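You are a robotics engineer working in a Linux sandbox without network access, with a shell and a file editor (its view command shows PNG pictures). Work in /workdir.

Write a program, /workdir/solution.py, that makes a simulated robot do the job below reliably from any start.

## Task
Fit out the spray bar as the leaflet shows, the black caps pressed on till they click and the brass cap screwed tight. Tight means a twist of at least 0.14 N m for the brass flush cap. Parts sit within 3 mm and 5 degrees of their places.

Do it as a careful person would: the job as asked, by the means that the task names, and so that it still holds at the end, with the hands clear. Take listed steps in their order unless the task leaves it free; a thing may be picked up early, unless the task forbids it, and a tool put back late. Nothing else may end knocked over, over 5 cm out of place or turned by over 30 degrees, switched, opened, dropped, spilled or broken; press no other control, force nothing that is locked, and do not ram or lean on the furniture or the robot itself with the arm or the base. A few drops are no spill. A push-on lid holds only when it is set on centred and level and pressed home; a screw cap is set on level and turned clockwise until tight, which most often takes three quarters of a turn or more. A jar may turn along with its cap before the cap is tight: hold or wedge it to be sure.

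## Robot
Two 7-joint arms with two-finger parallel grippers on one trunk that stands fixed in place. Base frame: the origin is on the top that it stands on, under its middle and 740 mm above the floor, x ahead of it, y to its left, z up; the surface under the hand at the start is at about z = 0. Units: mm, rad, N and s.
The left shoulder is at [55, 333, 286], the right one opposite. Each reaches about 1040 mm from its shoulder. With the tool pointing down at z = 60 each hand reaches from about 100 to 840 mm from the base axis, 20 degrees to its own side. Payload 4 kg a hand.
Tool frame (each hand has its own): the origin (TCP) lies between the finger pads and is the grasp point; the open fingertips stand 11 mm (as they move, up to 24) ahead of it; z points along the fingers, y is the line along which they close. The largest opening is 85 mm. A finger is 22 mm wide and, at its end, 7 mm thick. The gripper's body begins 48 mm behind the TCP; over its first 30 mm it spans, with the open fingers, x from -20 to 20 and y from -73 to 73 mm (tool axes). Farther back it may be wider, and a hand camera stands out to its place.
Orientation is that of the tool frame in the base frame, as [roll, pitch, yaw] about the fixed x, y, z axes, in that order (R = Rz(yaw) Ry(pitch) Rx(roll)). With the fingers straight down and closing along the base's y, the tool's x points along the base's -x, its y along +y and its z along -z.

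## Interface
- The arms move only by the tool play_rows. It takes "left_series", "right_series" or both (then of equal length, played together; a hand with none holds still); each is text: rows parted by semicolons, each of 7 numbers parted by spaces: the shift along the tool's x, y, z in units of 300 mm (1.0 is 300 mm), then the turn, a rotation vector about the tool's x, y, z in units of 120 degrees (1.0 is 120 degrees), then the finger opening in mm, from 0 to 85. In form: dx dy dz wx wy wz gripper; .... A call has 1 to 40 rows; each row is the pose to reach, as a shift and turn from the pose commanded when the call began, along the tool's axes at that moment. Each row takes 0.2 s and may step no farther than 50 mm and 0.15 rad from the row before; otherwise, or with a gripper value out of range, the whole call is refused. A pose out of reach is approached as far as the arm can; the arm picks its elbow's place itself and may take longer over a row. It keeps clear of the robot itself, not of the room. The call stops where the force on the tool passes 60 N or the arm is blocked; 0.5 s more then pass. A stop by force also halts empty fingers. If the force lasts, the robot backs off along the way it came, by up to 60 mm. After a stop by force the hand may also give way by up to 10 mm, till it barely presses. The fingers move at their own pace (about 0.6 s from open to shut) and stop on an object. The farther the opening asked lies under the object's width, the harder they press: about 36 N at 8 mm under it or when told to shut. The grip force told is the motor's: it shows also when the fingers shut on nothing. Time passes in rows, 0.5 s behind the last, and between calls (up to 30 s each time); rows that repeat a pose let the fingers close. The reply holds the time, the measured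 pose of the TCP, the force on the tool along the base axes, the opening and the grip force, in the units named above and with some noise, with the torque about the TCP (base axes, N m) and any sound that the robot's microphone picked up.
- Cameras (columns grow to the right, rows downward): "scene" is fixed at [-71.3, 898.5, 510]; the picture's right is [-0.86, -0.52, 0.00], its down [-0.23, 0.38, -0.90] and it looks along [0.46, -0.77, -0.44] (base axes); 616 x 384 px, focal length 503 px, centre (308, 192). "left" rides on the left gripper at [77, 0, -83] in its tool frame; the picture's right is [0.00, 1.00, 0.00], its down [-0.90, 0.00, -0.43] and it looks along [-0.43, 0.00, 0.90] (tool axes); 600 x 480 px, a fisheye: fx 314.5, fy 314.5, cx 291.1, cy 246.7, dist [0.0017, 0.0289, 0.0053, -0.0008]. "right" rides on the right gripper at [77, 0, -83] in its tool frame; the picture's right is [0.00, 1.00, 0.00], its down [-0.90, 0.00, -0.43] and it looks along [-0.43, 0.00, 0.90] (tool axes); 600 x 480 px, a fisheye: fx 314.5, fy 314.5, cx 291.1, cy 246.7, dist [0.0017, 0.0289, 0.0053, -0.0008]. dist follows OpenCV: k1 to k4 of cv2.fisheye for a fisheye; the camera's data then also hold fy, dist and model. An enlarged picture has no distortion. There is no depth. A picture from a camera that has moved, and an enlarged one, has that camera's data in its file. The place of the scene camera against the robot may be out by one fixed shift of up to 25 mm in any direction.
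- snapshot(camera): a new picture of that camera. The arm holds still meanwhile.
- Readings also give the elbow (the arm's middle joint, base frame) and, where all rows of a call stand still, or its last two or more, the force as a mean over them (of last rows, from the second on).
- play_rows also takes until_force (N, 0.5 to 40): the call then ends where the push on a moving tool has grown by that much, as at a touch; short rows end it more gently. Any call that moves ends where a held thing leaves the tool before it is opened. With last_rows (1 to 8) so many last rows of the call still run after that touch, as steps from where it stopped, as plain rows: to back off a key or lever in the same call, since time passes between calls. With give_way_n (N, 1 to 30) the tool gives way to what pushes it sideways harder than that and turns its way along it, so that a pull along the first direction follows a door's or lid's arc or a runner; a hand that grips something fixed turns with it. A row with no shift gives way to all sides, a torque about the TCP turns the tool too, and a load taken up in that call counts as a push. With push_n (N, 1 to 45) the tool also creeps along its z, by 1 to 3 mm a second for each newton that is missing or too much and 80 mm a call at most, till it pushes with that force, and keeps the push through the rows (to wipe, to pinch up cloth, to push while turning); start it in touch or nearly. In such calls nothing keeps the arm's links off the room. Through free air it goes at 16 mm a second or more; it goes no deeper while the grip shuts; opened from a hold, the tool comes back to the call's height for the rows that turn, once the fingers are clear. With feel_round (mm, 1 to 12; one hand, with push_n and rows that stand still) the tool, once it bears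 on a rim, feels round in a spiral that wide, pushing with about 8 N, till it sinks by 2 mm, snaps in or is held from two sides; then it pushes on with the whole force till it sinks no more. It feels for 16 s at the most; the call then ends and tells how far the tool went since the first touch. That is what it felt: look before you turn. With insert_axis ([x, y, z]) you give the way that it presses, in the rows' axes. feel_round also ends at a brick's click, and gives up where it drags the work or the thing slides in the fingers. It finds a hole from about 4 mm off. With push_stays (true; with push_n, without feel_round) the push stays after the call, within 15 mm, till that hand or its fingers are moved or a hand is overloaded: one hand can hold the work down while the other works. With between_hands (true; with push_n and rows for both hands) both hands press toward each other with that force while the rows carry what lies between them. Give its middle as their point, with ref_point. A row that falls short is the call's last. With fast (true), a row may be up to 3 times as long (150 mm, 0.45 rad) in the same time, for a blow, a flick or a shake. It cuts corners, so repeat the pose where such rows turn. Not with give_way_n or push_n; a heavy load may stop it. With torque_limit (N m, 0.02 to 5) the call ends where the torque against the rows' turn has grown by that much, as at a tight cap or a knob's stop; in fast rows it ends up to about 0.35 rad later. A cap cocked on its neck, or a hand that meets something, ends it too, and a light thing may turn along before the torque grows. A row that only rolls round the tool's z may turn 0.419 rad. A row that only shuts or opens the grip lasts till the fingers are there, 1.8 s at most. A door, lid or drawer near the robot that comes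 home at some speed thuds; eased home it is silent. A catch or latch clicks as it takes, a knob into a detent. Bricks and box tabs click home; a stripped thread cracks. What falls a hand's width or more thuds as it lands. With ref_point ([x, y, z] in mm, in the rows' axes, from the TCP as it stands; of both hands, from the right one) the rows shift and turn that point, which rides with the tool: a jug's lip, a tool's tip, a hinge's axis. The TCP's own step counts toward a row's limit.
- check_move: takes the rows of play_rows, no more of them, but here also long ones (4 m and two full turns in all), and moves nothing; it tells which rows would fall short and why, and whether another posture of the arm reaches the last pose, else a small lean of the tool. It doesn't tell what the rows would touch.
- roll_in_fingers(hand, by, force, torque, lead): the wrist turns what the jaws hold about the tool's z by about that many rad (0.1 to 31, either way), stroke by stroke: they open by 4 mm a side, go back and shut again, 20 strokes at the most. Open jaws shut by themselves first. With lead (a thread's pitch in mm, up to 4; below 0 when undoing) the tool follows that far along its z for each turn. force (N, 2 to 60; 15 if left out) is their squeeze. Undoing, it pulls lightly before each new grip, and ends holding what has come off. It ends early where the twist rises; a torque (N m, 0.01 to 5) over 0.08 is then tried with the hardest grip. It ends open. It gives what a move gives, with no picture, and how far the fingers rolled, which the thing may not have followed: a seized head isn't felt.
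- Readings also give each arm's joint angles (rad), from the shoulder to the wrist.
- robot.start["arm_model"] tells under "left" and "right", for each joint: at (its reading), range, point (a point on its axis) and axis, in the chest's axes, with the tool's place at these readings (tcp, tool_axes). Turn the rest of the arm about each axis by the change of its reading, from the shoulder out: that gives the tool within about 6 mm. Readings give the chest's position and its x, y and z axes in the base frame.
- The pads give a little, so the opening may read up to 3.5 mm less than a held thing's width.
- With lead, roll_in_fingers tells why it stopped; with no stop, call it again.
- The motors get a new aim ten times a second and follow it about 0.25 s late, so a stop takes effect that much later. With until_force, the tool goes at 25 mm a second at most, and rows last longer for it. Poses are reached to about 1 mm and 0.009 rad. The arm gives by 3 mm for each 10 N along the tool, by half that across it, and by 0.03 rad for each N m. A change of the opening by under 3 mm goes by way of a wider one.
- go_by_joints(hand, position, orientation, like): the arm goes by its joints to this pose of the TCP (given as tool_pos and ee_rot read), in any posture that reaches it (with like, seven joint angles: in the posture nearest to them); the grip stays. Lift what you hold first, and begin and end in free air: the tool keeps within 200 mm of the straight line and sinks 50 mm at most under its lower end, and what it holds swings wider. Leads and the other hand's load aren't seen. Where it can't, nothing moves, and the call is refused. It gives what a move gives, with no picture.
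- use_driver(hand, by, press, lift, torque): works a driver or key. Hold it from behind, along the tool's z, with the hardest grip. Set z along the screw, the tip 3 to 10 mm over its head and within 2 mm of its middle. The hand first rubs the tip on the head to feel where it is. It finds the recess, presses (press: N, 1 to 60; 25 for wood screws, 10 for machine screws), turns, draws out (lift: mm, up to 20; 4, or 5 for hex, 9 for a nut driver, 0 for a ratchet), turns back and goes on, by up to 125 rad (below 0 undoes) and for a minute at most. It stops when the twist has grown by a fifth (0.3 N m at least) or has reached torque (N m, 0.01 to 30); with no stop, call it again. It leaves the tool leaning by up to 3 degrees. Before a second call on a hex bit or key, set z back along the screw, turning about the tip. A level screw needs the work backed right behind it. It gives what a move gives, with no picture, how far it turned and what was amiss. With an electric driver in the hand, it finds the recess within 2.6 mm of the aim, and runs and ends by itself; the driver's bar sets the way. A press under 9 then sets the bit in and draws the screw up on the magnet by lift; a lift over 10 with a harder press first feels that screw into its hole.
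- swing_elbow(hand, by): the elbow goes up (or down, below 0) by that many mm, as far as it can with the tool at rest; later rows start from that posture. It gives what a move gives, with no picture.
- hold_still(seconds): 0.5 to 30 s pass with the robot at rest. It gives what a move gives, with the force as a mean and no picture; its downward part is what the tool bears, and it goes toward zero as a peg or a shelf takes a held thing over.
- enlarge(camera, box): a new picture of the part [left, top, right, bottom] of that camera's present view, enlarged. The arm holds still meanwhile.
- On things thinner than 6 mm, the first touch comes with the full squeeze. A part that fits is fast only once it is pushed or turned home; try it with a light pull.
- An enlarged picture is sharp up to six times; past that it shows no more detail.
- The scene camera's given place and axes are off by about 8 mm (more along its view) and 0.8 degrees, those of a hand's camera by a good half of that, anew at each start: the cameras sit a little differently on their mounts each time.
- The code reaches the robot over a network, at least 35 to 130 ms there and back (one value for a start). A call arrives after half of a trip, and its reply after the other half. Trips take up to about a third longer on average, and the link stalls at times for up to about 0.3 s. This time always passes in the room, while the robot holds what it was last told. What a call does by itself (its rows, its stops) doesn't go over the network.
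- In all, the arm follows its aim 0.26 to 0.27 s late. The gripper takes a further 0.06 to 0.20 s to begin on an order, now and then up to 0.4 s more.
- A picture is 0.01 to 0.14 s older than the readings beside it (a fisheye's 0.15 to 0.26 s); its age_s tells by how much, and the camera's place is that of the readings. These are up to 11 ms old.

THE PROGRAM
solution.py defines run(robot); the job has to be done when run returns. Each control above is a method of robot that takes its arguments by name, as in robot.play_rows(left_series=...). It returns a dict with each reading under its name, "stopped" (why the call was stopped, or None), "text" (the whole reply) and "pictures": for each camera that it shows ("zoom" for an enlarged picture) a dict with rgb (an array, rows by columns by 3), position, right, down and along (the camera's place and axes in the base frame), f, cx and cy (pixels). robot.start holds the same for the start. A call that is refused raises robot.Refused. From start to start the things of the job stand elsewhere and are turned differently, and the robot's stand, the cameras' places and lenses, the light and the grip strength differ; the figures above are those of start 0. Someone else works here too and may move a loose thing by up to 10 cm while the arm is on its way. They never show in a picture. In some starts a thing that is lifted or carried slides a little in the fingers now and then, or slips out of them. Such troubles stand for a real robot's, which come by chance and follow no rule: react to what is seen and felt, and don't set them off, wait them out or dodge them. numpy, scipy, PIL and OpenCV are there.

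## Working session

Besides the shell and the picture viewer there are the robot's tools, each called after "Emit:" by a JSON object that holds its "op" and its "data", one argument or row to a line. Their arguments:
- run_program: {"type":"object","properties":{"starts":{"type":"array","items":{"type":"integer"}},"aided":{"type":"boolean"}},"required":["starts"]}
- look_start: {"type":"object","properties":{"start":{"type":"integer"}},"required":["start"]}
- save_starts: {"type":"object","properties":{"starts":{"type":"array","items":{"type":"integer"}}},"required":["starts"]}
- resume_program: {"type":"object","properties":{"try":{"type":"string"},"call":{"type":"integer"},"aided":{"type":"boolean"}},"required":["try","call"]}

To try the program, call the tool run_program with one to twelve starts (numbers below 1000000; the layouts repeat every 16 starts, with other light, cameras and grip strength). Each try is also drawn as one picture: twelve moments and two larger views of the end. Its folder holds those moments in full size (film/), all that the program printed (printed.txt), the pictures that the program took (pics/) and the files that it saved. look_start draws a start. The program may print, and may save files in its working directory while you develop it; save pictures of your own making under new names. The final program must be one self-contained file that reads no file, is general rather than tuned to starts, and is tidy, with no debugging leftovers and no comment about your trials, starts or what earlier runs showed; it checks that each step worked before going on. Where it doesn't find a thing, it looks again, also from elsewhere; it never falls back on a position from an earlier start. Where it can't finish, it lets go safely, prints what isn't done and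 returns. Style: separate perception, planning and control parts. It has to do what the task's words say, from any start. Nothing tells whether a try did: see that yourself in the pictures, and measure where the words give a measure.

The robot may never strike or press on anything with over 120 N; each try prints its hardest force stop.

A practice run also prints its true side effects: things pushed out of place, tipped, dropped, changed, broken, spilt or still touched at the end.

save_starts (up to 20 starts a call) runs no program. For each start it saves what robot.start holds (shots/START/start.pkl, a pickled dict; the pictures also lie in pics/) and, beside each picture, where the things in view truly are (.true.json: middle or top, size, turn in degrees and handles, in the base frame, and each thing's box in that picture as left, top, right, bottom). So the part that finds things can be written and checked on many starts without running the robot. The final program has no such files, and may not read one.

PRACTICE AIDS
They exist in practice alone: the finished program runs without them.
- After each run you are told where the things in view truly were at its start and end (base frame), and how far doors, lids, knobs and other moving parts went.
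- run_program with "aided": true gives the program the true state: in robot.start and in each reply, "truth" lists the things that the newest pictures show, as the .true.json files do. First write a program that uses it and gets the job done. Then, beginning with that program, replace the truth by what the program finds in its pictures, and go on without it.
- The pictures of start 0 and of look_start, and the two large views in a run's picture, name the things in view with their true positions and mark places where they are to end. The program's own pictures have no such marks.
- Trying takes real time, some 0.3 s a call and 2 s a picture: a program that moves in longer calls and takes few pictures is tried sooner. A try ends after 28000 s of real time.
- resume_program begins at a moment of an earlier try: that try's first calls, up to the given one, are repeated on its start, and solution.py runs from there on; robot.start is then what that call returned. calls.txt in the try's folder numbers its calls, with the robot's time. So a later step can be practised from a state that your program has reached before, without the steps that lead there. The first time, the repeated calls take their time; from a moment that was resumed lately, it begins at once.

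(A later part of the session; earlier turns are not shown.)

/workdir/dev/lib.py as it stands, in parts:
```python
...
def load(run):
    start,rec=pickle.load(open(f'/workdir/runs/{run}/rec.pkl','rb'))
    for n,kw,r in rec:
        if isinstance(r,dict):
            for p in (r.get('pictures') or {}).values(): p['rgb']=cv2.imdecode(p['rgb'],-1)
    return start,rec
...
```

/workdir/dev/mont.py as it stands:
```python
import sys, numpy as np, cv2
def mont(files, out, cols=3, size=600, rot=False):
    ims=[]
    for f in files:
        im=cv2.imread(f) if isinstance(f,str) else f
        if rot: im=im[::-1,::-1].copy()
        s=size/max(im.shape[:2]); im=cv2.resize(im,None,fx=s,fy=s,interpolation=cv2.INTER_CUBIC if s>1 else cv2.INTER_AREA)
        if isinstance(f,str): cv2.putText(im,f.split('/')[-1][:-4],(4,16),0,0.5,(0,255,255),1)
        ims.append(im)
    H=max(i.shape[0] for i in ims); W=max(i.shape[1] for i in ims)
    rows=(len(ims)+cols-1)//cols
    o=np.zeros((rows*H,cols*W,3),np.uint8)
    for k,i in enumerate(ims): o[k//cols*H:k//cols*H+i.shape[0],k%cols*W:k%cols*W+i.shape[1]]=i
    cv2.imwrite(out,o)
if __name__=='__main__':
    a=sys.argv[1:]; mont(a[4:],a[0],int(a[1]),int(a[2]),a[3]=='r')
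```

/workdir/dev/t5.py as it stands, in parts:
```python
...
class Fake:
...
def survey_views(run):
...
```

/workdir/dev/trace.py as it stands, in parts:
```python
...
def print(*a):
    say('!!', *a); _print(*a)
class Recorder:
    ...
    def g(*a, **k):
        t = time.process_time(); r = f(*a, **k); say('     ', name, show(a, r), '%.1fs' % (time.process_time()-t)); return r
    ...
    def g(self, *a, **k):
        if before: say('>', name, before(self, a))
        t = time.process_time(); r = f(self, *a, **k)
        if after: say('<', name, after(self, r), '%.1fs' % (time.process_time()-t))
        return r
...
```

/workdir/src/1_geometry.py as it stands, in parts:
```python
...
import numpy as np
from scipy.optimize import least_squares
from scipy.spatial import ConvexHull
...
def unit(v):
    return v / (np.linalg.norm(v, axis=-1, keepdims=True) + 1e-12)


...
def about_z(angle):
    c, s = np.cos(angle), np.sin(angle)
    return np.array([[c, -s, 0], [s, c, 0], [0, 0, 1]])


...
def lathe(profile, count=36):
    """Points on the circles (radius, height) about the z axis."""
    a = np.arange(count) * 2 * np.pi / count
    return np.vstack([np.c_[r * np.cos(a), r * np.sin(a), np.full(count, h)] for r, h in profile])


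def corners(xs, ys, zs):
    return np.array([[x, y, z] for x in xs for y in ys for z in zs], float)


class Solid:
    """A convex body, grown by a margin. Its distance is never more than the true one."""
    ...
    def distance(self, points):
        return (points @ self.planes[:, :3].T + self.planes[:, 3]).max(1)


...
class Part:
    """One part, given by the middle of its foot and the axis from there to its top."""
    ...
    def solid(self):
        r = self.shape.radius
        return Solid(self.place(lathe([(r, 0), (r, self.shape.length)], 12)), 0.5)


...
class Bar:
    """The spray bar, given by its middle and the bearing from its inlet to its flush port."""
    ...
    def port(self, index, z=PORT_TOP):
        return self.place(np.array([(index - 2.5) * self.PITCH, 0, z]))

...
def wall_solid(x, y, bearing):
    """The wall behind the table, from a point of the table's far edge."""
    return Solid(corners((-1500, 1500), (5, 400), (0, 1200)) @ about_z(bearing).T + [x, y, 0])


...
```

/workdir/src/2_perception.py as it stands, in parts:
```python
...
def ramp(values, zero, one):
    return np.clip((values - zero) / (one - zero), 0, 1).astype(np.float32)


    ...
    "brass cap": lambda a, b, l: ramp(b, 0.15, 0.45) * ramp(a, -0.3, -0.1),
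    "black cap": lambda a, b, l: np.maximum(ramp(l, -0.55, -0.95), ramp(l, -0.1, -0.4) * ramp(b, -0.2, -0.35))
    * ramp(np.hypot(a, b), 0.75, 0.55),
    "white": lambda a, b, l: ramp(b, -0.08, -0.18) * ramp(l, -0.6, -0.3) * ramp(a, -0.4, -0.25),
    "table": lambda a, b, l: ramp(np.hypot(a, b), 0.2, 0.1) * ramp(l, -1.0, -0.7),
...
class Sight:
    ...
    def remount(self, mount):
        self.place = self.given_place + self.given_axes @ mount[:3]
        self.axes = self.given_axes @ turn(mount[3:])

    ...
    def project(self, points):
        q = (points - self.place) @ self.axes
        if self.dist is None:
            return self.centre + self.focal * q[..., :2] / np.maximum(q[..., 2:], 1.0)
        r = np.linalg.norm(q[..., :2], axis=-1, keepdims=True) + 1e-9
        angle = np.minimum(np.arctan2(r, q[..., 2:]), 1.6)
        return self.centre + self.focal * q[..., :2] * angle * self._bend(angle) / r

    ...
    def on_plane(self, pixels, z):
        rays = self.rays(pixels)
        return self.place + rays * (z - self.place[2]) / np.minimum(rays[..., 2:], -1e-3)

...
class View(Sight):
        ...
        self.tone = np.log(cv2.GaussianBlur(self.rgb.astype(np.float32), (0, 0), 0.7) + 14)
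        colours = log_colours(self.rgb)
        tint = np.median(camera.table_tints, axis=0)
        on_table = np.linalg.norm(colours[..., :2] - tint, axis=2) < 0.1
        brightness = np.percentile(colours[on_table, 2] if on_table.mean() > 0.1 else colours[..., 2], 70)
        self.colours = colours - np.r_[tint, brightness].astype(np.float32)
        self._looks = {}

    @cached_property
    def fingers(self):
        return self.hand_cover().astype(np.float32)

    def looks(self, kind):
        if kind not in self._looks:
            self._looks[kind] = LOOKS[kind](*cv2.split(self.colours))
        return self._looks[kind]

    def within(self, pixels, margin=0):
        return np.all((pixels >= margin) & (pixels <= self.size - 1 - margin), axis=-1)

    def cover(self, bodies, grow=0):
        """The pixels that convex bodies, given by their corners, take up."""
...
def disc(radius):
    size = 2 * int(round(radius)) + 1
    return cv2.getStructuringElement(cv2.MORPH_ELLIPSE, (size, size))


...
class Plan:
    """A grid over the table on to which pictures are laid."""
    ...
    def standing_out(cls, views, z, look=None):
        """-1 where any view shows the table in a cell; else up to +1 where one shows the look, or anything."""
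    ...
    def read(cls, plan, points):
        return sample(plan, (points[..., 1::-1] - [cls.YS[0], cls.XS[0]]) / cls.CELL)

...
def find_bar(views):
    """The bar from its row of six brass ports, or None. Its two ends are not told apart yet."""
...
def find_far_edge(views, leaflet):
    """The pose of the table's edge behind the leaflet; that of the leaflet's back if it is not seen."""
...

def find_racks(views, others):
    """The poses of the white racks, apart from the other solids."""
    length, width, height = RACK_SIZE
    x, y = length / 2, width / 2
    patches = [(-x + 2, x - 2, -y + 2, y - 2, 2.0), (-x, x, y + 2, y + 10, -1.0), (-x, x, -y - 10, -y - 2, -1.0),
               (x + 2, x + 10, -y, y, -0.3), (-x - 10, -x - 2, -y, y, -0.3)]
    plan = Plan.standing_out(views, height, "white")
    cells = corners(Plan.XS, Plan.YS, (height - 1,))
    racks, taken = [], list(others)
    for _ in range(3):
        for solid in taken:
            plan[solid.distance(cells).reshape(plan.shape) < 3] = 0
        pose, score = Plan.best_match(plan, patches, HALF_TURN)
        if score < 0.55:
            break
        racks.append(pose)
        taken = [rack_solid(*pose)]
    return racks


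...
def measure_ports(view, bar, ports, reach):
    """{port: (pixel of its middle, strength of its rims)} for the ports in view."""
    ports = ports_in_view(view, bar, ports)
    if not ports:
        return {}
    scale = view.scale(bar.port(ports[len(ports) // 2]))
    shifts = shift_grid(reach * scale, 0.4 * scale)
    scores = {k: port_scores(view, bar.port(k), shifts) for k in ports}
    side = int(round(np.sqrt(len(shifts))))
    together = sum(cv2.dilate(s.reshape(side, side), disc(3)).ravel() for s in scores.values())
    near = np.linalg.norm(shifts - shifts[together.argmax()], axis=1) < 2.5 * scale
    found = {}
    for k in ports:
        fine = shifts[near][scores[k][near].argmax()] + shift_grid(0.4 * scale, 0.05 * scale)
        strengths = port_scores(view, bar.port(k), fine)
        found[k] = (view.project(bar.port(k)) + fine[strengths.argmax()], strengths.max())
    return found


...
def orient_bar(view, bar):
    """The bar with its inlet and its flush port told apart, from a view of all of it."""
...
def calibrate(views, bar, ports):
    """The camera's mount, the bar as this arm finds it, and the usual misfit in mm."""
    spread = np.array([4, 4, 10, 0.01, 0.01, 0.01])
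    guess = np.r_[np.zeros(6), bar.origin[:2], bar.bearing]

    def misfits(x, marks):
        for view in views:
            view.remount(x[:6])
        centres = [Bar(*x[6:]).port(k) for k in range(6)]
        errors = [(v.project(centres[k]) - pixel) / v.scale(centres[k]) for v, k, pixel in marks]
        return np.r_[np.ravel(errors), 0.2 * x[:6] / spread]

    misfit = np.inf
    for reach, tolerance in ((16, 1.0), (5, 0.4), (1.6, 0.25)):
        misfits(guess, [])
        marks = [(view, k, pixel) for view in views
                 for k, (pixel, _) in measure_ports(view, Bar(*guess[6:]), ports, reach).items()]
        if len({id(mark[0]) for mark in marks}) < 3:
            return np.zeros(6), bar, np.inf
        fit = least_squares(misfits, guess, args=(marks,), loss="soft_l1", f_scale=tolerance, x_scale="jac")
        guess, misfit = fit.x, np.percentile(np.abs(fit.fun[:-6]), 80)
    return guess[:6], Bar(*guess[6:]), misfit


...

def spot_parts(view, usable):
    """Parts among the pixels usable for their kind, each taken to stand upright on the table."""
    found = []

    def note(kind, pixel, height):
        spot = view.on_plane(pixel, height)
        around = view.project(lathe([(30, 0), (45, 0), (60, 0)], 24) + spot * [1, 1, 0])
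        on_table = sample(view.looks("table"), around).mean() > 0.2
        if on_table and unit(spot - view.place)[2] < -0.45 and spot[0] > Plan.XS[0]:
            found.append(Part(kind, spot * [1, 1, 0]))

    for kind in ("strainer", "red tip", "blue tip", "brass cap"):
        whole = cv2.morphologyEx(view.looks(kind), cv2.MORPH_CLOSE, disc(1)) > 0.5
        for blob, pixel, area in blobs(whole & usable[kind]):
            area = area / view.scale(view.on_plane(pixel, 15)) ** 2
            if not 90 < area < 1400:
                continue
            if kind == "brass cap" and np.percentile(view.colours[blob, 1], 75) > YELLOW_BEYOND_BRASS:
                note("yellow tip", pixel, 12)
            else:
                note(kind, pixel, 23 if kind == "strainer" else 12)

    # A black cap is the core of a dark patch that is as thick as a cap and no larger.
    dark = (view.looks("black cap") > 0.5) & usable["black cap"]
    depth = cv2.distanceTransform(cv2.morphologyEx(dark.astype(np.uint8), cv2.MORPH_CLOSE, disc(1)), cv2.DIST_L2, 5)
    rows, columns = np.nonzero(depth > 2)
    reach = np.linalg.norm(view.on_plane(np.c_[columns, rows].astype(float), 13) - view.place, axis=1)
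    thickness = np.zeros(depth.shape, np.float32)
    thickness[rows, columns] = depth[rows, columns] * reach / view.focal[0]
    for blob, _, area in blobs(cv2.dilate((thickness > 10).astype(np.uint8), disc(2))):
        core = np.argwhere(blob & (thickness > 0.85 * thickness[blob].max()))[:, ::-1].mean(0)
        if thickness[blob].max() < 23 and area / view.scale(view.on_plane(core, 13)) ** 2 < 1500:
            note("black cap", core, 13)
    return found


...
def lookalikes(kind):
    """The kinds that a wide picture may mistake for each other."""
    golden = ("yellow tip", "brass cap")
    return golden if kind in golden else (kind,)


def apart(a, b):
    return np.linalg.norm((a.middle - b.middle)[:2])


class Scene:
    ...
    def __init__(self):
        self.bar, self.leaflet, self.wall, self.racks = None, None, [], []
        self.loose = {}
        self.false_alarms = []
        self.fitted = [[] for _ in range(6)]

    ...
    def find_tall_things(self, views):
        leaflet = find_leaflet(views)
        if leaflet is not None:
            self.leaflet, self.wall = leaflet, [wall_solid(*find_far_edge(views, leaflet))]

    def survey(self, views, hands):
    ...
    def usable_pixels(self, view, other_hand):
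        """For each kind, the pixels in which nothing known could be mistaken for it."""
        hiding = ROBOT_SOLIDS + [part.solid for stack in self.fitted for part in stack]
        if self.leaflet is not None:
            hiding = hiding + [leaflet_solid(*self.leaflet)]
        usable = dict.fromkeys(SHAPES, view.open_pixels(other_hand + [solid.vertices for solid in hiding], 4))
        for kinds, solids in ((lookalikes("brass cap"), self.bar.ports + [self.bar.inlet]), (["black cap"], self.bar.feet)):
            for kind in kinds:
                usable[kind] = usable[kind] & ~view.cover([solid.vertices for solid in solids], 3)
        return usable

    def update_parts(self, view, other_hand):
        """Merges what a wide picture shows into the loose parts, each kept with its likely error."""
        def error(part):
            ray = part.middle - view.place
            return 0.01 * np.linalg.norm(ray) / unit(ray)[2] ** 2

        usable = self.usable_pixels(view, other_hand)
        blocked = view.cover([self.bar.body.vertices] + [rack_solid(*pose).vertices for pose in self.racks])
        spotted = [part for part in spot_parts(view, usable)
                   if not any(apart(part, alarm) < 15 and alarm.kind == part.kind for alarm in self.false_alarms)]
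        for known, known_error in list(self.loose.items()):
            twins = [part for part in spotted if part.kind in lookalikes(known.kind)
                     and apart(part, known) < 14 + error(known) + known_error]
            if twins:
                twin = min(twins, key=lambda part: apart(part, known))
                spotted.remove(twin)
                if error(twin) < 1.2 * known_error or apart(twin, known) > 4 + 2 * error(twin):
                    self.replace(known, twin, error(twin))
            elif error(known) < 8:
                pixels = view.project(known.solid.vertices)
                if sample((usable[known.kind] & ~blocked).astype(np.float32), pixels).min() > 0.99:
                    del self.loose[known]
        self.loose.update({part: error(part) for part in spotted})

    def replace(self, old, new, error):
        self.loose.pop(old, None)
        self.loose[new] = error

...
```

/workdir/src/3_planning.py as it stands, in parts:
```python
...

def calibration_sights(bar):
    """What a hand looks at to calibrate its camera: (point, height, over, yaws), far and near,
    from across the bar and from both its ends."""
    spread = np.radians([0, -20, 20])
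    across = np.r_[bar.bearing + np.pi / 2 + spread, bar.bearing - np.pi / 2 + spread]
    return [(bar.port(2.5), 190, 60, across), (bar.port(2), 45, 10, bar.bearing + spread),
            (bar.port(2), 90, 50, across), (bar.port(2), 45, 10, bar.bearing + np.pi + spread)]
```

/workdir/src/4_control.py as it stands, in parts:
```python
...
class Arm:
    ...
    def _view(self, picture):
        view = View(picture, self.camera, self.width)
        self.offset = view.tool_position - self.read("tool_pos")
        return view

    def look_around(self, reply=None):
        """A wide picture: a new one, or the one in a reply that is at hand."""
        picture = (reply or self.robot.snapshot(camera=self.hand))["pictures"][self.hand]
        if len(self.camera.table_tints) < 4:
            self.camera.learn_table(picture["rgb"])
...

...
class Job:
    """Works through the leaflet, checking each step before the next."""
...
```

View /workdir/view/a.png

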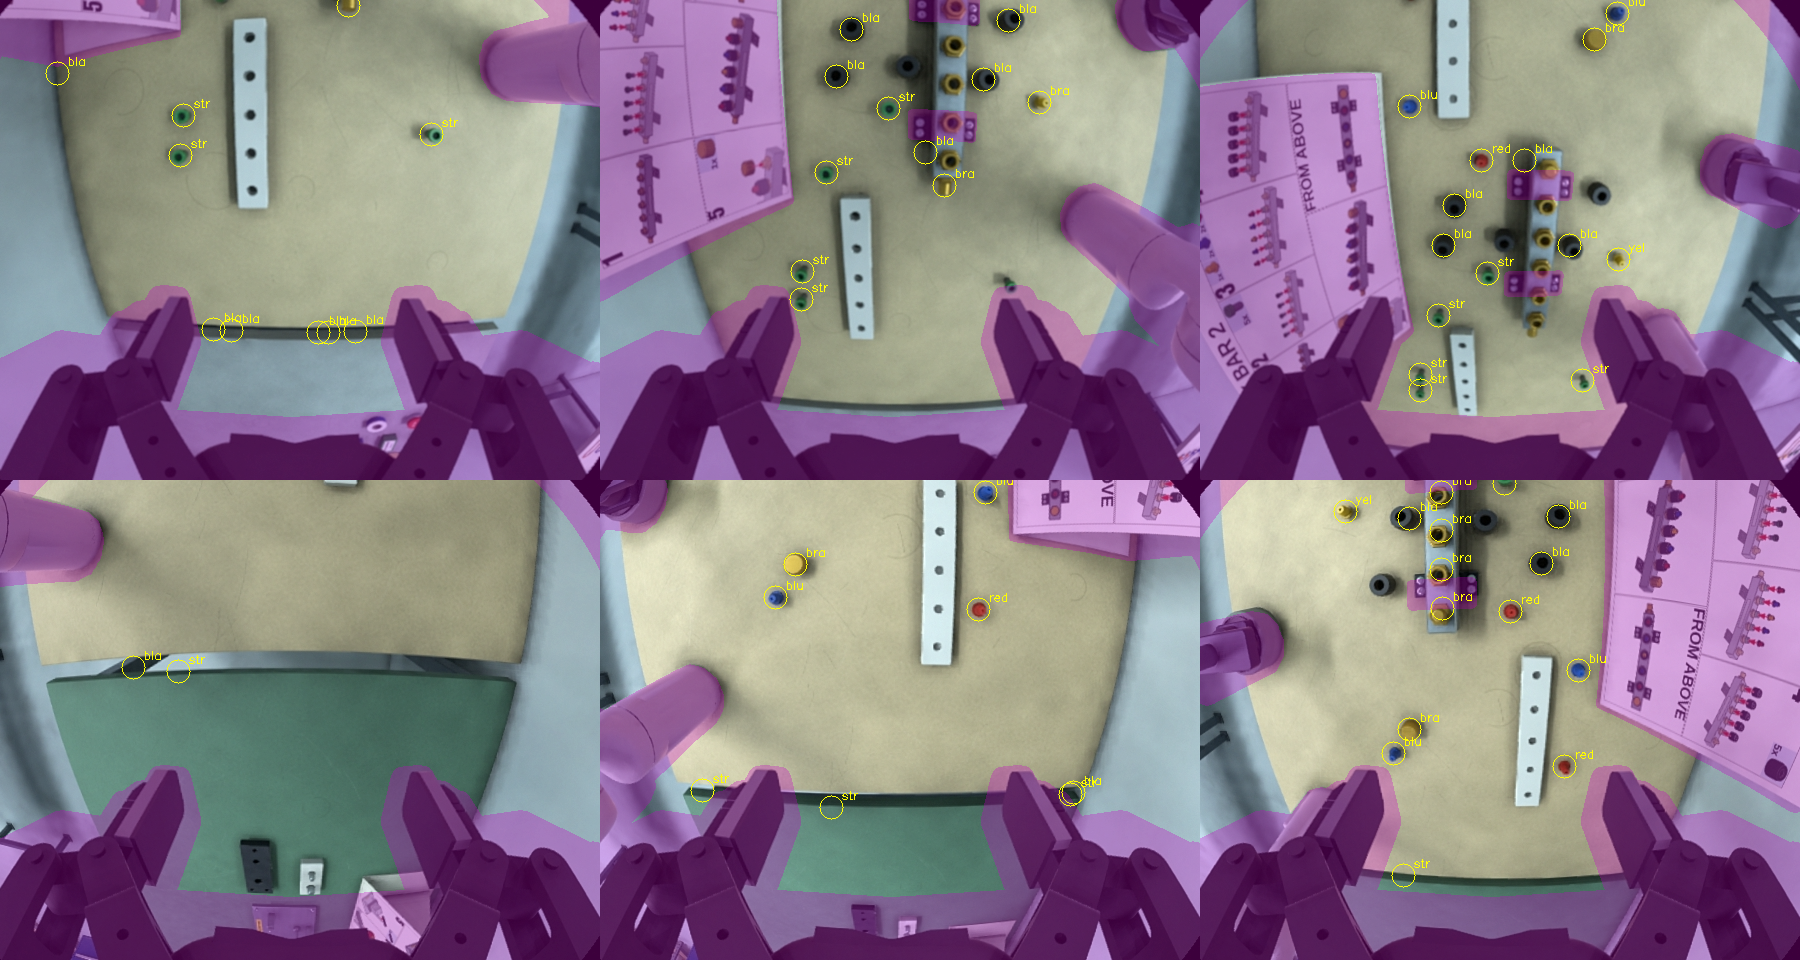

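```bash
cd /workdir && cat > dev/t6.py <<'EOF'
from t5 import *
rows=[]
for run,ks in (('008_start0',(2,5)),('008_start16',(2,)),('008_start7',(2,)),('008_start12',(2,))):
    job,V,H=survey_views(run); bar=find_bar(V)
    for k in ks:
        v=V[k]; c=v.project(bar.origin+[0,0,10]).astype(int); x0,y0=max(c[0]-90,0),max(c[1]-70,0)
        cr=lambda im:cv2.resize(im[y0:y0+130,x0:x0+180],None,fx=2.3,fy=2.3,interpolation=cv2.INTER_CUBIC)
        a,b,l=cv2.split(v.colours); g=lambda x:cv2.cvtColor(np.clip(x*255,0,255).astype(np.uint8),cv2.COLOR_GRAY2BGR)
        rows.append(np.hstack([cr(cv2.convertScaleAbs(v.rgb[:,:,::-1].copy(),alpha=1.8)),cr(g((l+2)/2)),cr(g((b+0.6)/0.8)),cr(g(v.looks('black cap')))]))
cv2.imwrite('../view/a.png',np.vstack(rows))
EOF
cd dev && python3 t6.py
```

```text
(no output)
```

View /workdir/view/a.png

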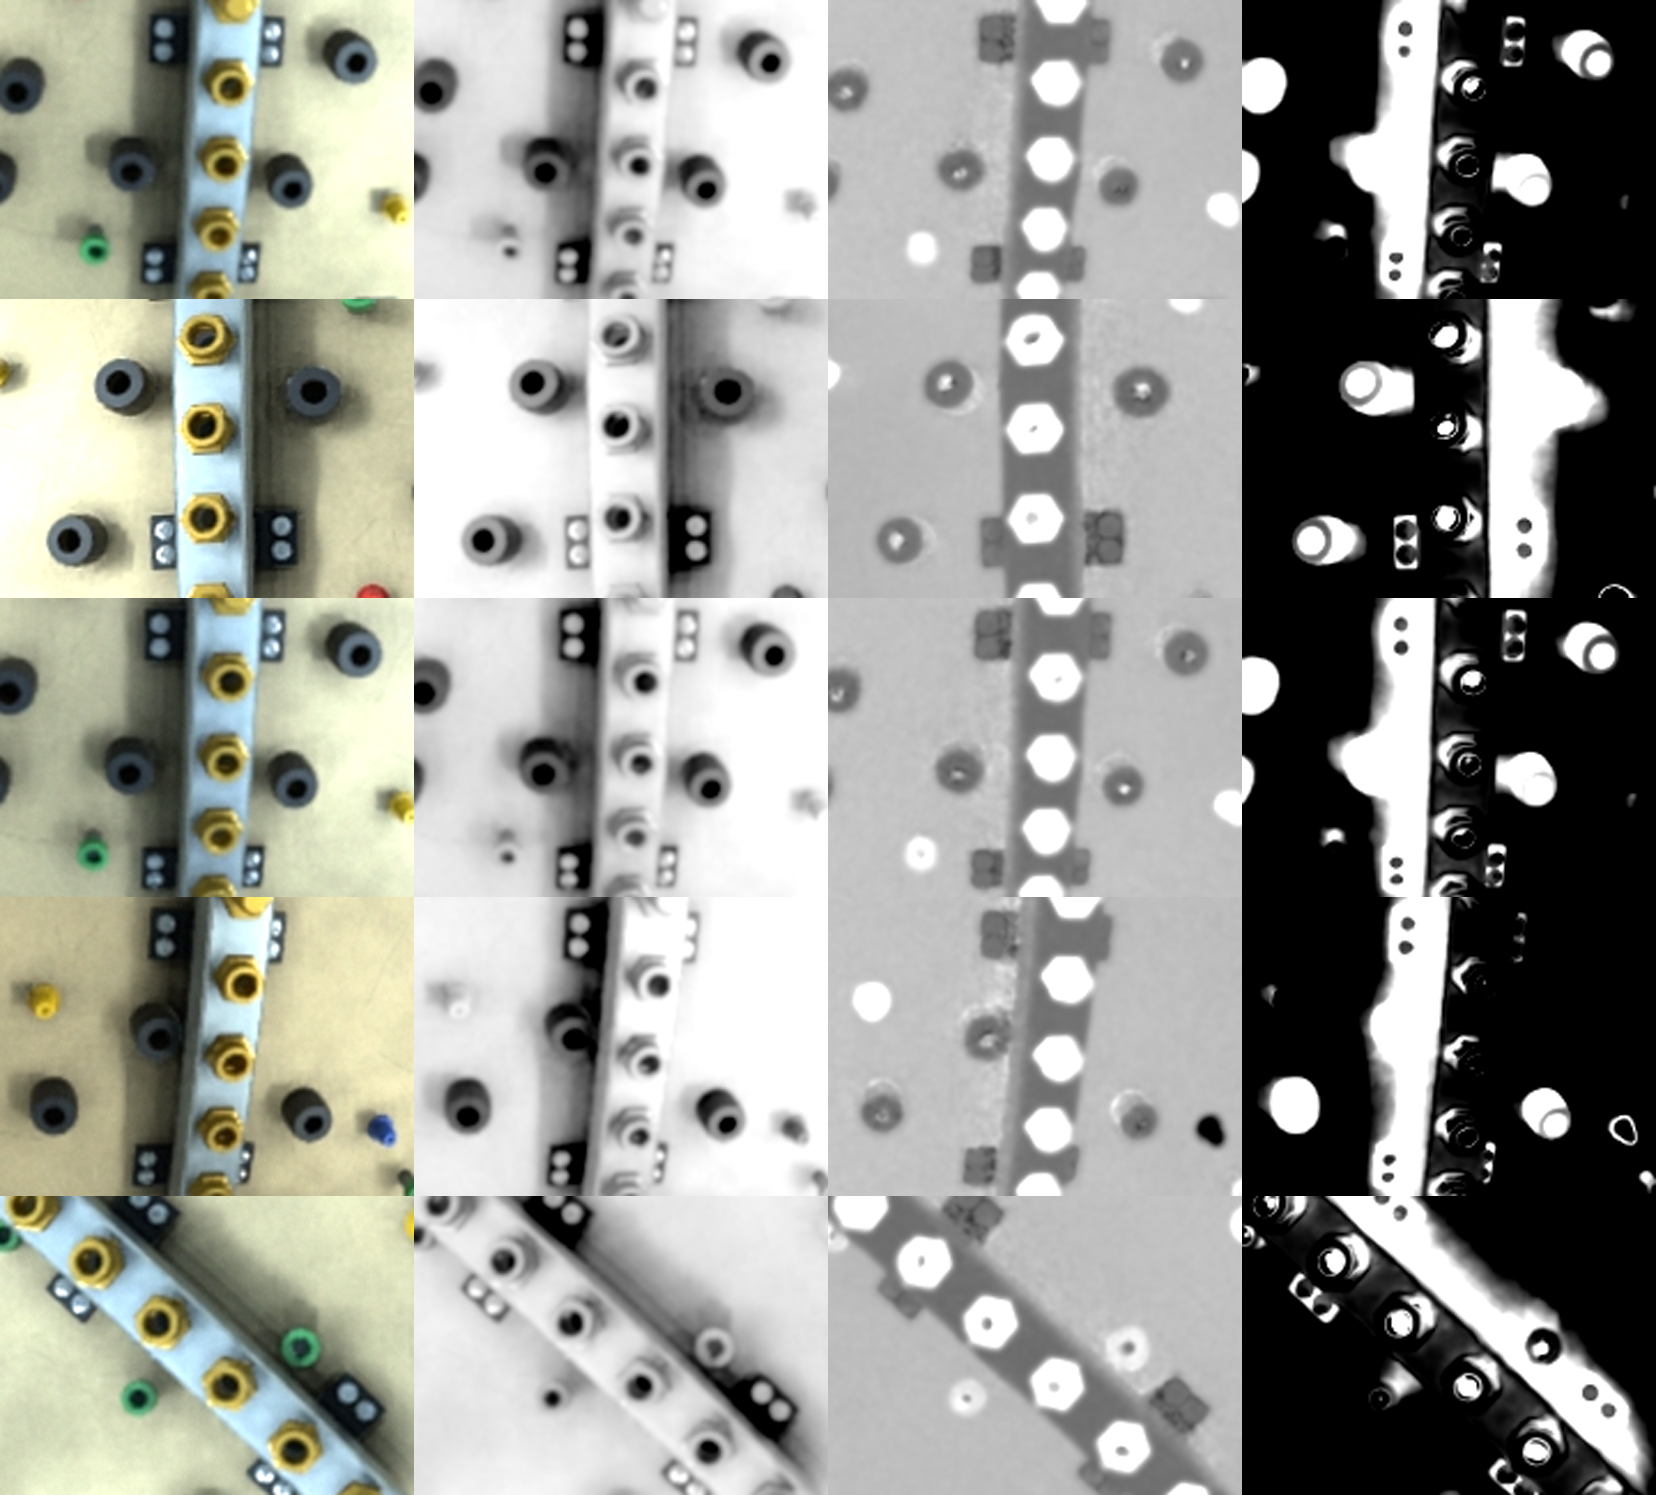

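```bash
cd /workdir && python3 - <<'EOF'
p='src/2_perception.py'; s=open(p).read()
old=s[s.index('    "black cap": lambda'):s.index('    "white": lambda')]
s=s.replace(old,'''    "black cap": lambda a, b, l: ramp(np.hypot(a, b), 0.75, 0.55)
    * np.maximum(ramp(l, -0.15, -0.45) * ramp(b, -0.04, -0.16), 0.5 * ramp(l, -0.55, -0.95)),
''')
s=s.replace('''def find_racks(views, others):''','''def find_table(views, far_edge):
    """The table top as a solid: the rectangle of its colour that lies before the far edge."""
    plan = Plan.standing_out(views, 0)
    along, depth = np.arange(-1400, 1401, Plan.CELL), np.arange(0, -1000, -Plan.CELL)
    place = lambda points: points @ about_z(far_edge[2]).T + far_edge * [1, 1, 0]
    cells = Plan.read(plan, place(corners(along, depth, (0,)))).reshape(len(along), len(depth))

    def first_gap(lines):
        """How many of the lines pass before one that shows hardly any table."""
        table, other = (lines < -0.5).sum(1), (lines > 0.5).sum(1)
        return np.argmax(np.r_[(other > 15) & (table < 0.1 * other), True][30:]) + 29

    middle = len(along) // 2
    ends = along[middle - first_gap(cells[middle::-1, :150])], along[middle + first_gap(cells[middle:, :150])]
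    near = depth[first_gap(cells[(along > ends[0]) & (along < ends[1])].T)]
    return Solid(place(corners(ends, (near, 0), (-100, 200))))


def find_racks(views, others):''')
old=s[s.index('def spot_parts(view, usable)'):s.index('    for kind in ("strainer", "red tip", "blue tip", "brass cap"):')]
s=s.replace(old,'''def spot_parts(view, usable):
    """Parts among the pixels usable for their kind, each taken to stand upright on the table."""
    found = []

    def note(kind, pixel, height):
        spot = view.on_plane(pixel, height)
        if unit(spot - view.place)[2] < -0.45:
            found.append(Part(kind, spot * [1, 1, 0]))

''')
old=s[s.index('    # A black cap is the core'):s.index('    rows, columns = np.nonzero(depth > 2)')]
s=s.replace(old,'''    # A black cap is the core of a dark patch that, with its hole filled, is as thick as a cap and no larger.
    dark = (view.looks("black cap") > 0.6) & usable["black cap"]
    dark = binary_fill_holes(cv2.morphologyEx(dark.astype(np.uint8), cv2.MORPH_CLOSE, disc(2)))
    depth = cv2.distanceTransform(dark.astype(np.uint8), cv2.DIST_L2, 5)
''')
s=s.replace("(thickness > 10)","(thickness > 8.5)")
s=s.replace('''        self.bar, self.leaflet, self.wall, self.racks = None, None, [], []
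''','''        self.bar, self.leaflet, self.table = None, None, None
        self.wall, self.racks = [], []
''')
s=s.replace('''            self.leaflet, self.wall = leaflet, [wall_solid(*find_far_edge(views, leaflet))]
''','''            far_edge = find_far_edge(views, leaflet)
            self.leaflet, self.wall, self.table = leaflet, [wall_solid(*far_edge)], find_table(views, far_edge)
''')
s=s.replace('''        for kinds, solids in ((lookalikes("brass cap"), self.bar.ports + [self.bar.inlet]), (["black cap"], self.bar.feet)):
            for kind in kinds:
                usable[kind] = usable[kind] & ~view.cover([solid.vertices for solid in solids], 3)
''','''        brass = view.cover([solid.vertices for solid in self.bar.ports + [self.bar.inlet]], 3)
        dark = view.cover([solid.vertices for solid in self.bar.feet + [self.bar.tube]], 1)
        for kind, mask in (("brass cap", brass), ("yellow tip", brass), ("black cap", dark)):
            usable[kind] = usable[kind] & ~mask
''')
s=s.replace('''        spotted = [part for part in spot_parts(view, usable)
                   if not any(apart(part, alarm) < 15 and alarm.kind == part.kind for alarm in self.false_alarms)]
''','''        spotted = [part for part in spot_parts(view, usable) if self.is_plausible(part)]
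''')
s=s.replace('''    def update_parts(self, view, other_hand):''','''    def is_plausible(self, part):
        on_table = self.table is None or self.table.distance(part.middle[None])[0] < -18
        return on_table and not any(apart(part, alarm) < 15 and alarm.kind == part.kind for alarm in self.false_alarms)

    def update_parts(self, view, other_hand):''')
open(p,'w').write(s)

p='src/1_geometry.py'; s=open(p).read()
s=s.replace("from scipy.optimize","from scipy.ndimage import binary_fill_holes\nfrom scipy.optimize")
s=s.replace('''    @cached_property
    def inlet(self):''','''    @cached_property
    def tube(self):
        return Solid(self.place(corners((-138, 138), (-17, 17), (16, 48))))

    @cached_property
    def inlet(self):''')
open(p,'w').write(s)
EOF
cat > dev/t7.py <<'EOF'
from lib import *
from t5 import Fake
# calibration offline
def cal_views(run):
    start,rec=load(run); job=Job(Fake(start)); V=[];C={'left':[],'right':[]}
    for a in job.arms.values(): a.look_around(start)
    for n,kw,r in rec:
        if n=='snapshot': V.append(job.arms[kw['camera']].look_around(r))
        elif n=='enlarge': C[kw['camera']].append(job.arms[kw['camera']]._view(r['pictures']['zoom']))
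        elif isinstance(r,dict) and 'left_tool_pos' in r: job.arms['left'].readings.update(r)
    return find_bar(V[:6]),{h:c[:4] for h,c in C.items()}
if __name__=='__main__':
  ims=[]
  for run in sys.argv[1:]:
    bar,C=cal_views(run); bar=orient_bar(C['right'][0],bar)
    for h in ('right','left'):
        if len(C[h])<3: continue
        m,b,mis=calibrate(C[h],bar,range(5)); print(run,h,m*[1,1,1,1e3,1e3,1e3],b.origin,b.bearing,mis)
        for v in C[h]:
            v.remount(m); M=measure_ports(v,b,range(5),1.6)
            print('   ',v.tool_position.round(),{k:((v.on_plane(px,63.4)-b.port(k))[:2].round(1).tolist(),round(float(q),1)) for k,(px,q) in M.items()})
            im=v.rgb[:,:,::-1].copy()
            for k in range(6):
                for p in v.project(lathe(Bar.PORT_RIMS[1:3],24)+b.port(k)): cv2.circle(im,tuple(p.round().astype(int)),1,(255,0,255),-1)
            ims.append(im)
  mont(ims[:8],'../view/a.png',4,480)
EOF
cd dev && python3 t7.py 008_start16 008_start0 008_start7
```

```text
008_start16 right [ -1.17  -0.07 -11.5    6.99   7.98   5.53] [314.37 128.06   0.  ] 4.717702636931756 0.8396421466345075
    [257. 105. 253.] {0: ([0.8, -0.1], 4.0), 1: ([0.7, 0.0], 4.1), 2: ([0.2, 0.2], 4.5), 3: ([-0.2, 0.2], 4.6), 4: ([-0.0, 0.1], 4.3)}
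    [311. 114. 110.] {0: ([0.0, 0.3], 4.3), 1: ([-0.6, 1.4], 4.2), 2: ([-0.8, 2.3], 3.9), 3: ([0.1, -0.9], 3.2), 4: ([0.6, -0.4], 3.0)}
    [267. 118. 153.] {0: ([-0.5, -0.2], 4.1), 1: ([-0.8, 0.2], 3.8), 2: ([-1.6, 0.7], 4.3), 3: ([-1.6, 0.9], 4.5), 4: ([-1.4, 1.1], 3.8)}
    [311.  93. 107.] {1: ([0.2, -0.1], 3.8), 2: ([-0.1, -0.1], 3.7), 3: ([-0.3, 0.2], 4.8), 4: ([-0.6, 0.5], 4.0)}
008_start0 right [ -0.5    5.58   5.75   3.15 -17.57   3.64] [314.65 129.14   0.  ] 4.699256988908372 0.1680831158701565
    [372. 106. 252.] {0: ([0.0, -0.0], 3.9), 1: ([0.1, -0.0], 3.9), 2: ([0.0, -0.0], 3.9), 3: ([-0.0, -0.0], 4.1), 4: ([-0.2, 0.2], 4.2)}
    [361.  88. 154.] {1: ([-0.1, 0.2], 3.4), 2: ([-0.1, 0.0], 3.7), 3: ([0.2, -0.1], 3.7), 4: ([0.1, -0.2], 3.7)}
    [316.  95. 108.] {2: ([0.0, -0.1], 3.6), 3: ([0.0, -0.1], 3.8), 4: ([0.0, 0.2], 3.8)}
008_start0 left [  1.82   0.28  -5.32  -0.94 -22.74   4.68] [314.46 130.76   0.  ] 4.6914830158636125 0.18600813246436704
    [259. 149. 255.] {0: ([0.0, -0.2], 3.9), 1: ([0.1, -0.1], 3.8), 2: ([-0.2, -0.2], 3.8), 3: ([-0.0, -0.0], 4.0), 4: ([0.0, 0.1], 3.6)}
    [313. 143. 107.] {0: ([-0.0, -0.1], 4.0), 1: ([-0.1, -0.2], 3.3), 2: ([-0.0, 0.0], 3.4), 3: ([0.0, -0.1], 3.8), 4: ([0.0, 0.1], 3.8)}
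    [268. 136. 155.] {0: ([-0.0, 0.3], 3.8), 1: ([0.1, -0.1], 3.7), 2: ([0.2, -0.1], 3.4), 3: ([0.0, 0.2], 3.8), 4: ([0.5, 0.4], 3.3)}
    [312. 162. 108.] {0: ([-0.0, 0.4], 3.9), 1: ([0.0, 0.2], 3.7), 2: ([0.0, -0.1], 2.9), 3: ([-0.1, 0.1], 3.7), 4: ([-0.1, -0.1], 3.3)}
008_start7 right [ 0.8  -0.8  -1.71 -2.85 -5.75  5.17] [266.01 130.27   0.  ] 4.709148565087116 0.2550581812089166
    [207. 110. 256.] {0: ([-0.0, -0.0], 3.8), 1: ([0.2, -0.1], 3.9), 2: ([-0.1, 0.0], 3.9), 3: ([-0.0, 0.2], 4.0), 4: ([0.5, 0.4], 3.9)}
    [261. 120. 108.] {0: ([-0.3, 1.1], 4.0), 1: ([-0.3, 0.8], 3.9), 2: ([-0.2, 0.3], 3.6), 3: ([-0.3, -0.3], 3.2), 4: ([0.0, 0.1], 3.3)}
    [220. 124. 153.] {0: ([0.1, -0.1], 3.8), 1: ([0.2, -0.4], 3.7), 2: ([0.2, -0.3], 3.8), 3: ([0.1, 0.0], 4.0), 4: ([0.2, 0.1], 3.6)}
    [262. 101. 108.] {1: ([-0.0, -0.2], 3.6), 2: ([-0.1, -0.2], 3.5), 3: ([-0.2, 0.2], 4.0), 4: ([-0.3, 0.0], 4.1)}
008_start7 left [ 1.11 -2.96  7.73 -2.9  -3.84  8.09] [264.97 130.47   0.  ] 4.704137874669498 0.29893003872095375
    [208. 152. 252.] {0: ([0.3, -0.2], 3.9), 1: ([0.4, -0.1], 3.9), 2: ([-0.1, -0.2], 4.0), 3: ([-0.2, -0.1], 4.0), 4: ([0.1, 0.1], 4.2)}
    [263. 142. 108.] {1: ([0.3, -0.0], 3.3), 2: ([0.1, 0.3], 4.2), 3: ([0.0, -0.1], 4.3), 4: ([-0.0, -0.3], 4.3)}
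    [219. 137. 152.] {0: ([-0.3, 0.1], 3.6), 1: ([-0.1, 0.0], 3.6), 2: ([-0.0, 0.0], 3.6), 3: ([-0.1, 0.2], 4.1), 4: ([-0.2, 0.7], 4.2)}
    [263. 163. 110.] {0: ([-0.2, 0.4], 3.8), 1: ([0.0, 0.0], 4.0), 2: ([0.2, -0.3], 3.2), 3: ([0.0, 0.0], 3.7)}
```

View /workdir/view/a.png

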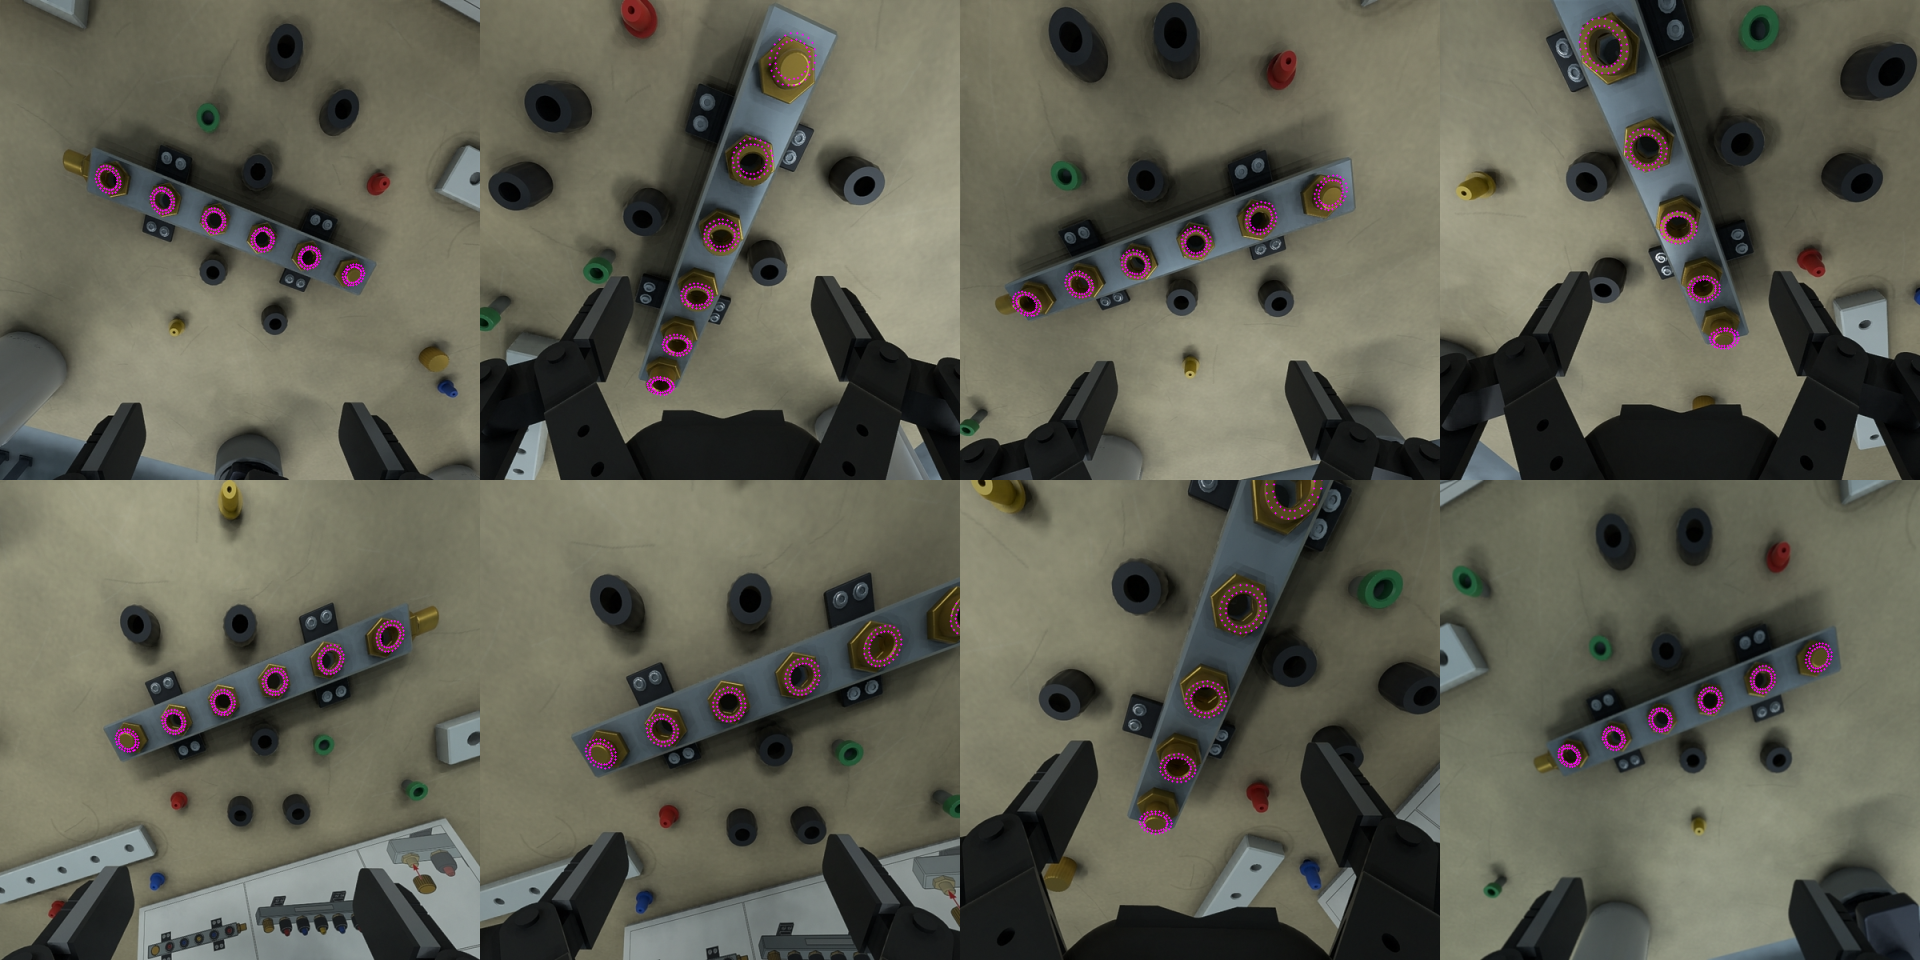

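```bash
cd /workdir && cat > dev/t8.py <<'EOF'
from t7 import *
bar,C=cal_views('008_start16'); bar=orient_bar(C['right'][0],bar); V=C['right']
print(bar.origin,bar.bearing)
for v in V:
    v.remount(np.zeros(6)); M=measure_ports(v,bar,range(5),16)
    print('   ',v.tool_position.round(),{k:((v.on_plane(px,63.4)-bar.port(k))[:2].round(1).tolist(),round(float(q),1)) for k,(px,q) in M.items()})
for idx in ((0,1,2),(0,1,3),(0,2,3),(1,2,3)):
    m,b,mis=calibrate([V[i] for i in idx],bar,range(5)); print(idx,m*[1,1,1,1e3,1e3,1e3],b.origin,b.bearing,mis)
    for v in V:
        v.remount(m); M=measure_ports(v,b,range(5),6)
        print('   ',v.tool_position.round(),{k:((v.on_plane(px,63.4)-b.port(k))[:2].round(1).tolist(),round(float(q),1)) for k,(px,q) in M.items()})
start,rec=load('008_start16')
print([r['pictures']['zoom'].get('age_s') for n,kw,r in rec if n=='enlarge'])
EOF
cd dev && python3 t8.py
```

```text
[308.59 127.86   0.  ] 4.72038898038469
    [257. 105. 253.] {0: ([2.4, -1.3], 2.6), 1: ([-0.3, -2.6], 3.8), 2: ([-0.5, -1.2], 4.2), 3: ([-0.9, 0.3], 4.3), 4: ([-0.9, 2.0], 4.0)}
    [311. 114. 110.] {1: ([4.8, -3.2], 3.8), 2: ([4.5, 0.5], 3.4), 3: ([5.4, 1.2], 3.1), 4: ([2.4, 1.7], 2.4)}
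    [267. 118. 153.] {0: ([1.0, -4.8], 3.9), 1: ([0.7, -2.2], 3.5), 2: ([2.4, -2.2], 3.5), 3: ([2.5, 0.2], 3.5), 4: ([2.0, 0.6], 2.2)}
    [311.  93. 107.] {2: ([6.2, 0.2], 2.6), 3: ([4.6, -0.8], 3.8), 4: ([4.8, 2.9], 3.4)}
(0, 1, 2) [ -0.8    1.03 -10.79   9.43   7.27  -1.98] [313.72 128.48   0.  ] 4.726538209322562 1.0433588632305453
    [257. 105. 253.] {0: ([0.9, -0.0], 4.0), 1: ([0.7, -0.0], 4.1), 2: ([0.0, 0.1], 4.5), 3: ([-0.4, 0.1], 4.6), 4: ([-0.3, 0.1], 4.3)}
    [311. 114. 110.] {0: ([0.3, -0.1], 4.3), 1: ([-0.4, 1.5], 4.2), 2: ([-0.9, 2.5], 3.9), 3: ([-1.4, 3.3], 3.9), 4: ([0.4, -0.1], 3.1)}
    [267. 118. 153.] {0: ([-0.5, -0.2], 4.1), 1: ([-0.9, 0.2], 3.8), 2: ([-1.8, 0.7], 4.3), 3: ([-2.2, 1.0], 4.6), 4: ([-2.6, 1.2], 4.3)}
    [311.  93. 107.] {1: ([0.8, -1.6], 3.8), 2: ([0.4, -1.7], 3.7), 3: ([0.1, -1.1], 4.7), 4: ([-0.2, -0.5], 4.0)}
(0, 1, 3) [ -1.11  -0.07 -10.69   7.43   2.51   8.66] [313.82 129.     0.  ] 4.701775101666527 0.9698400235192238
    [257. 105. 253.] {0: ([-0.4, -0.2], 4.0), 1: ([-0.1, -0.1], 4.1), 2: ([-0.0, 0.1], 4.5), 3: ([0.1, 0.2], 4.5), 4: ([0.8, 0.4], 4.3)}
    [311. 114. 110.] {0: ([0.3, -1.1], 4.3), 1: ([0.2, 0.5], 4.2), 2: ([0.3, 1.5], 3.9), 3: ([0.5, 2.3], 3.9), 4: ([0.8, 2.9], 4.0)}
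    [267. 118. 153.] {0: ([-1.0, -0.6], 4.1), 1: ([-0.8, -0.2], 3.8), 2: ([-1.0, 0.4], 4.3), 3: ([-0.8, 0.9], 4.7), 4: ([-0.6, 1.2], 4.3)}
    [311.  93. 107.] {1: ([-0.5, -1.2], 3.8), 2: ([-0.4, -1.1], 3.7), 3: ([-0.1, -0.4], 4.7), 4: ([0.1, 0.3], 4.0)}
(0, 2, 3) [ -1.6    2.05 -11.23  10.26  13.56   8.04] [314.   126.51   0.  ] 4.714398738872691 0.4255643738541286
    [257. 105. 253.] {0: ([0.2, -0.0], 4.0), 1: ([0.2, 0.0], 4.1), 2: ([-0.1, 0.1], 4.5), 3: ([-0.4, 0.0], 4.6), 4: ([-0.0, -0.2], 4.3)}
    [311. 114. 110.] {0: ([-0.8, 2.7], 4.2), 1: ([-1.4, 4.3], 4.1), 2: ([-1.6, 5.5], 3.9), 3: ([-0.5, 2.3], 3.1), 4: ([0.5, 2.6], 3.0)}
    [267. 118. 153.] {0: ([-2.1, 0.6], 4.1), 1: ([-2.3, 1.5], 3.8), 2: ([-2.9, 2.3], 4.3), 3: ([-3.1, 2.4], 4.6), 4: ([-3.3, 2.3], 4.3)}
    [311.  93. 107.] {1: ([0.1, -0.1], 3.7), 2: ([-0.1, -0.3], 3.7), 3: ([-0.1, -0.1], 4.8), 4: ([-0.2, 0.1], 4.0)}
(1, 2, 3) [  0.11   1.71 -12.27  17.09   2.13  11.45] [314.28 128.06   0.  ] 4.711351004486897 0.6116325944846723
    [257. 105. 253.] {0: ([2.7, 0.9], 4.0), 1: ([2.4, 0.6], 4.1), 2: ([1.8, 0.5], 4.5), 3: ([1.4, 0.3], 4.6), 4: ([1.5, 0.2], 4.3)}
    [311. 114. 110.] {0: ([0.3, -0.6], 4.2), 1: ([-0.5, 1.1], 4.1), 2: ([-0.9, 2.5], 3.9), 3: ([-1.4, 3.1], 3.9), 4: ([0.2, -0.6], 3.1)}
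    [267. 118. 153.] {0: ([0.2, -0.1], 4.1), 1: ([-0.2, 0.1], 3.8), 2: ([-1.0, 0.4], 4.3), 3: ([-1.4, 0.4], 4.7), 4: ([-1.8, 0.3], 4.3)}
    [311.  93. 107.] {1: ([0.7, 0.2], 3.6), 2: ([0.4, -0.3], 3.7), 3: ([0.1, -0.2], 4.8), 4: ([-0.1, 0.3], 4.0)}
[0.19, 0.208, 0.197, 0.214]
```

```bash
cd /workdir && python3 - <<'EOF'
p='src/2_perception.py'; s=open(p).read()
s=s.replace('''    together = sum(cv2.dilate(s.reshape(side, side), disc(3)).ravel() for s in scores.values())
    near = np.linalg.norm(shifts - shifts[together.argmax()], axis=1) < 2.5 * scale
''','''    together = sum(cv2.dilate(s.reshape(side, side), disc(reach)).ravel() for s in scores.values())
    near = np.linalg.norm(shifts - shifts[together.argmax()], axis=1) < max(0.7 * reach, 2.5) * scale
''')
s=s.replace("((16, 1.0), (5, 0.4), (1.6, 0.25))","((16, 1.5), (8, 0.8), (4, 0.4), (1.6, 0.25))")
open(p,'w').write(s)

p='src/3_planning.py'; s=open(p).read()
old=s[s.index('def calibration_sights'):]
s=s.replace(old,'''def calibration_sights(bar):
    """What a hand looks at to calibrate its camera: (point, height, over, yaws), far and near,
    from across the bar and from both its ends."""
    spread = np.radians([0, -20, 20])
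    across = np.r_[bar.bearing + np.pi / 2 + spread, bar.bearing - np.pi / 2 + spread]
    return [(bar.port(2.5), 190, 60, across), (bar.port(1.3), 50, 0, bar.bearing + spread),
            (bar.port(0.8), 70, 30, across), (bar.port(3.4), 70, 30, across),
            (bar.port(3), 50, 0, bar.bearing + np.pi + spread)]
''')
open(p,'w').write(s)
EOF
cd dev && python3 t7.py 008_start16 008_start0 008_start7 | grep start
```

```text
008_start16 right [ -1.66  -3.28 -12.77  -4.25   7.61  -6.71] [314.05 129.88   0.  ] 4.722049695428729 0.20866113079591075
008_start0 right [ -0.5    5.58   5.75   2.98 -17.62   3.57] [314.69 129.12   0.  ] 4.699396404764157 0.16269044417946177
008_start0 left [  1.75   0.23  -5.35  -1.2  -22.25   3.91] [314.47 130.75   0.  ] 4.692399530181426 0.18744485703079655
008_start7 right [ 0.74 -0.79 -1.7  -2.82 -5.4   4.76] [265.99 130.29   0.  ] 4.709579715136284 0.2377970194224845
008_start7 left [ 1.42 -2.94  7.71 -2.92 -5.94  9.42] [264.93 130.48   0.  ] 4.702448047170552 0.2885380251016178
```

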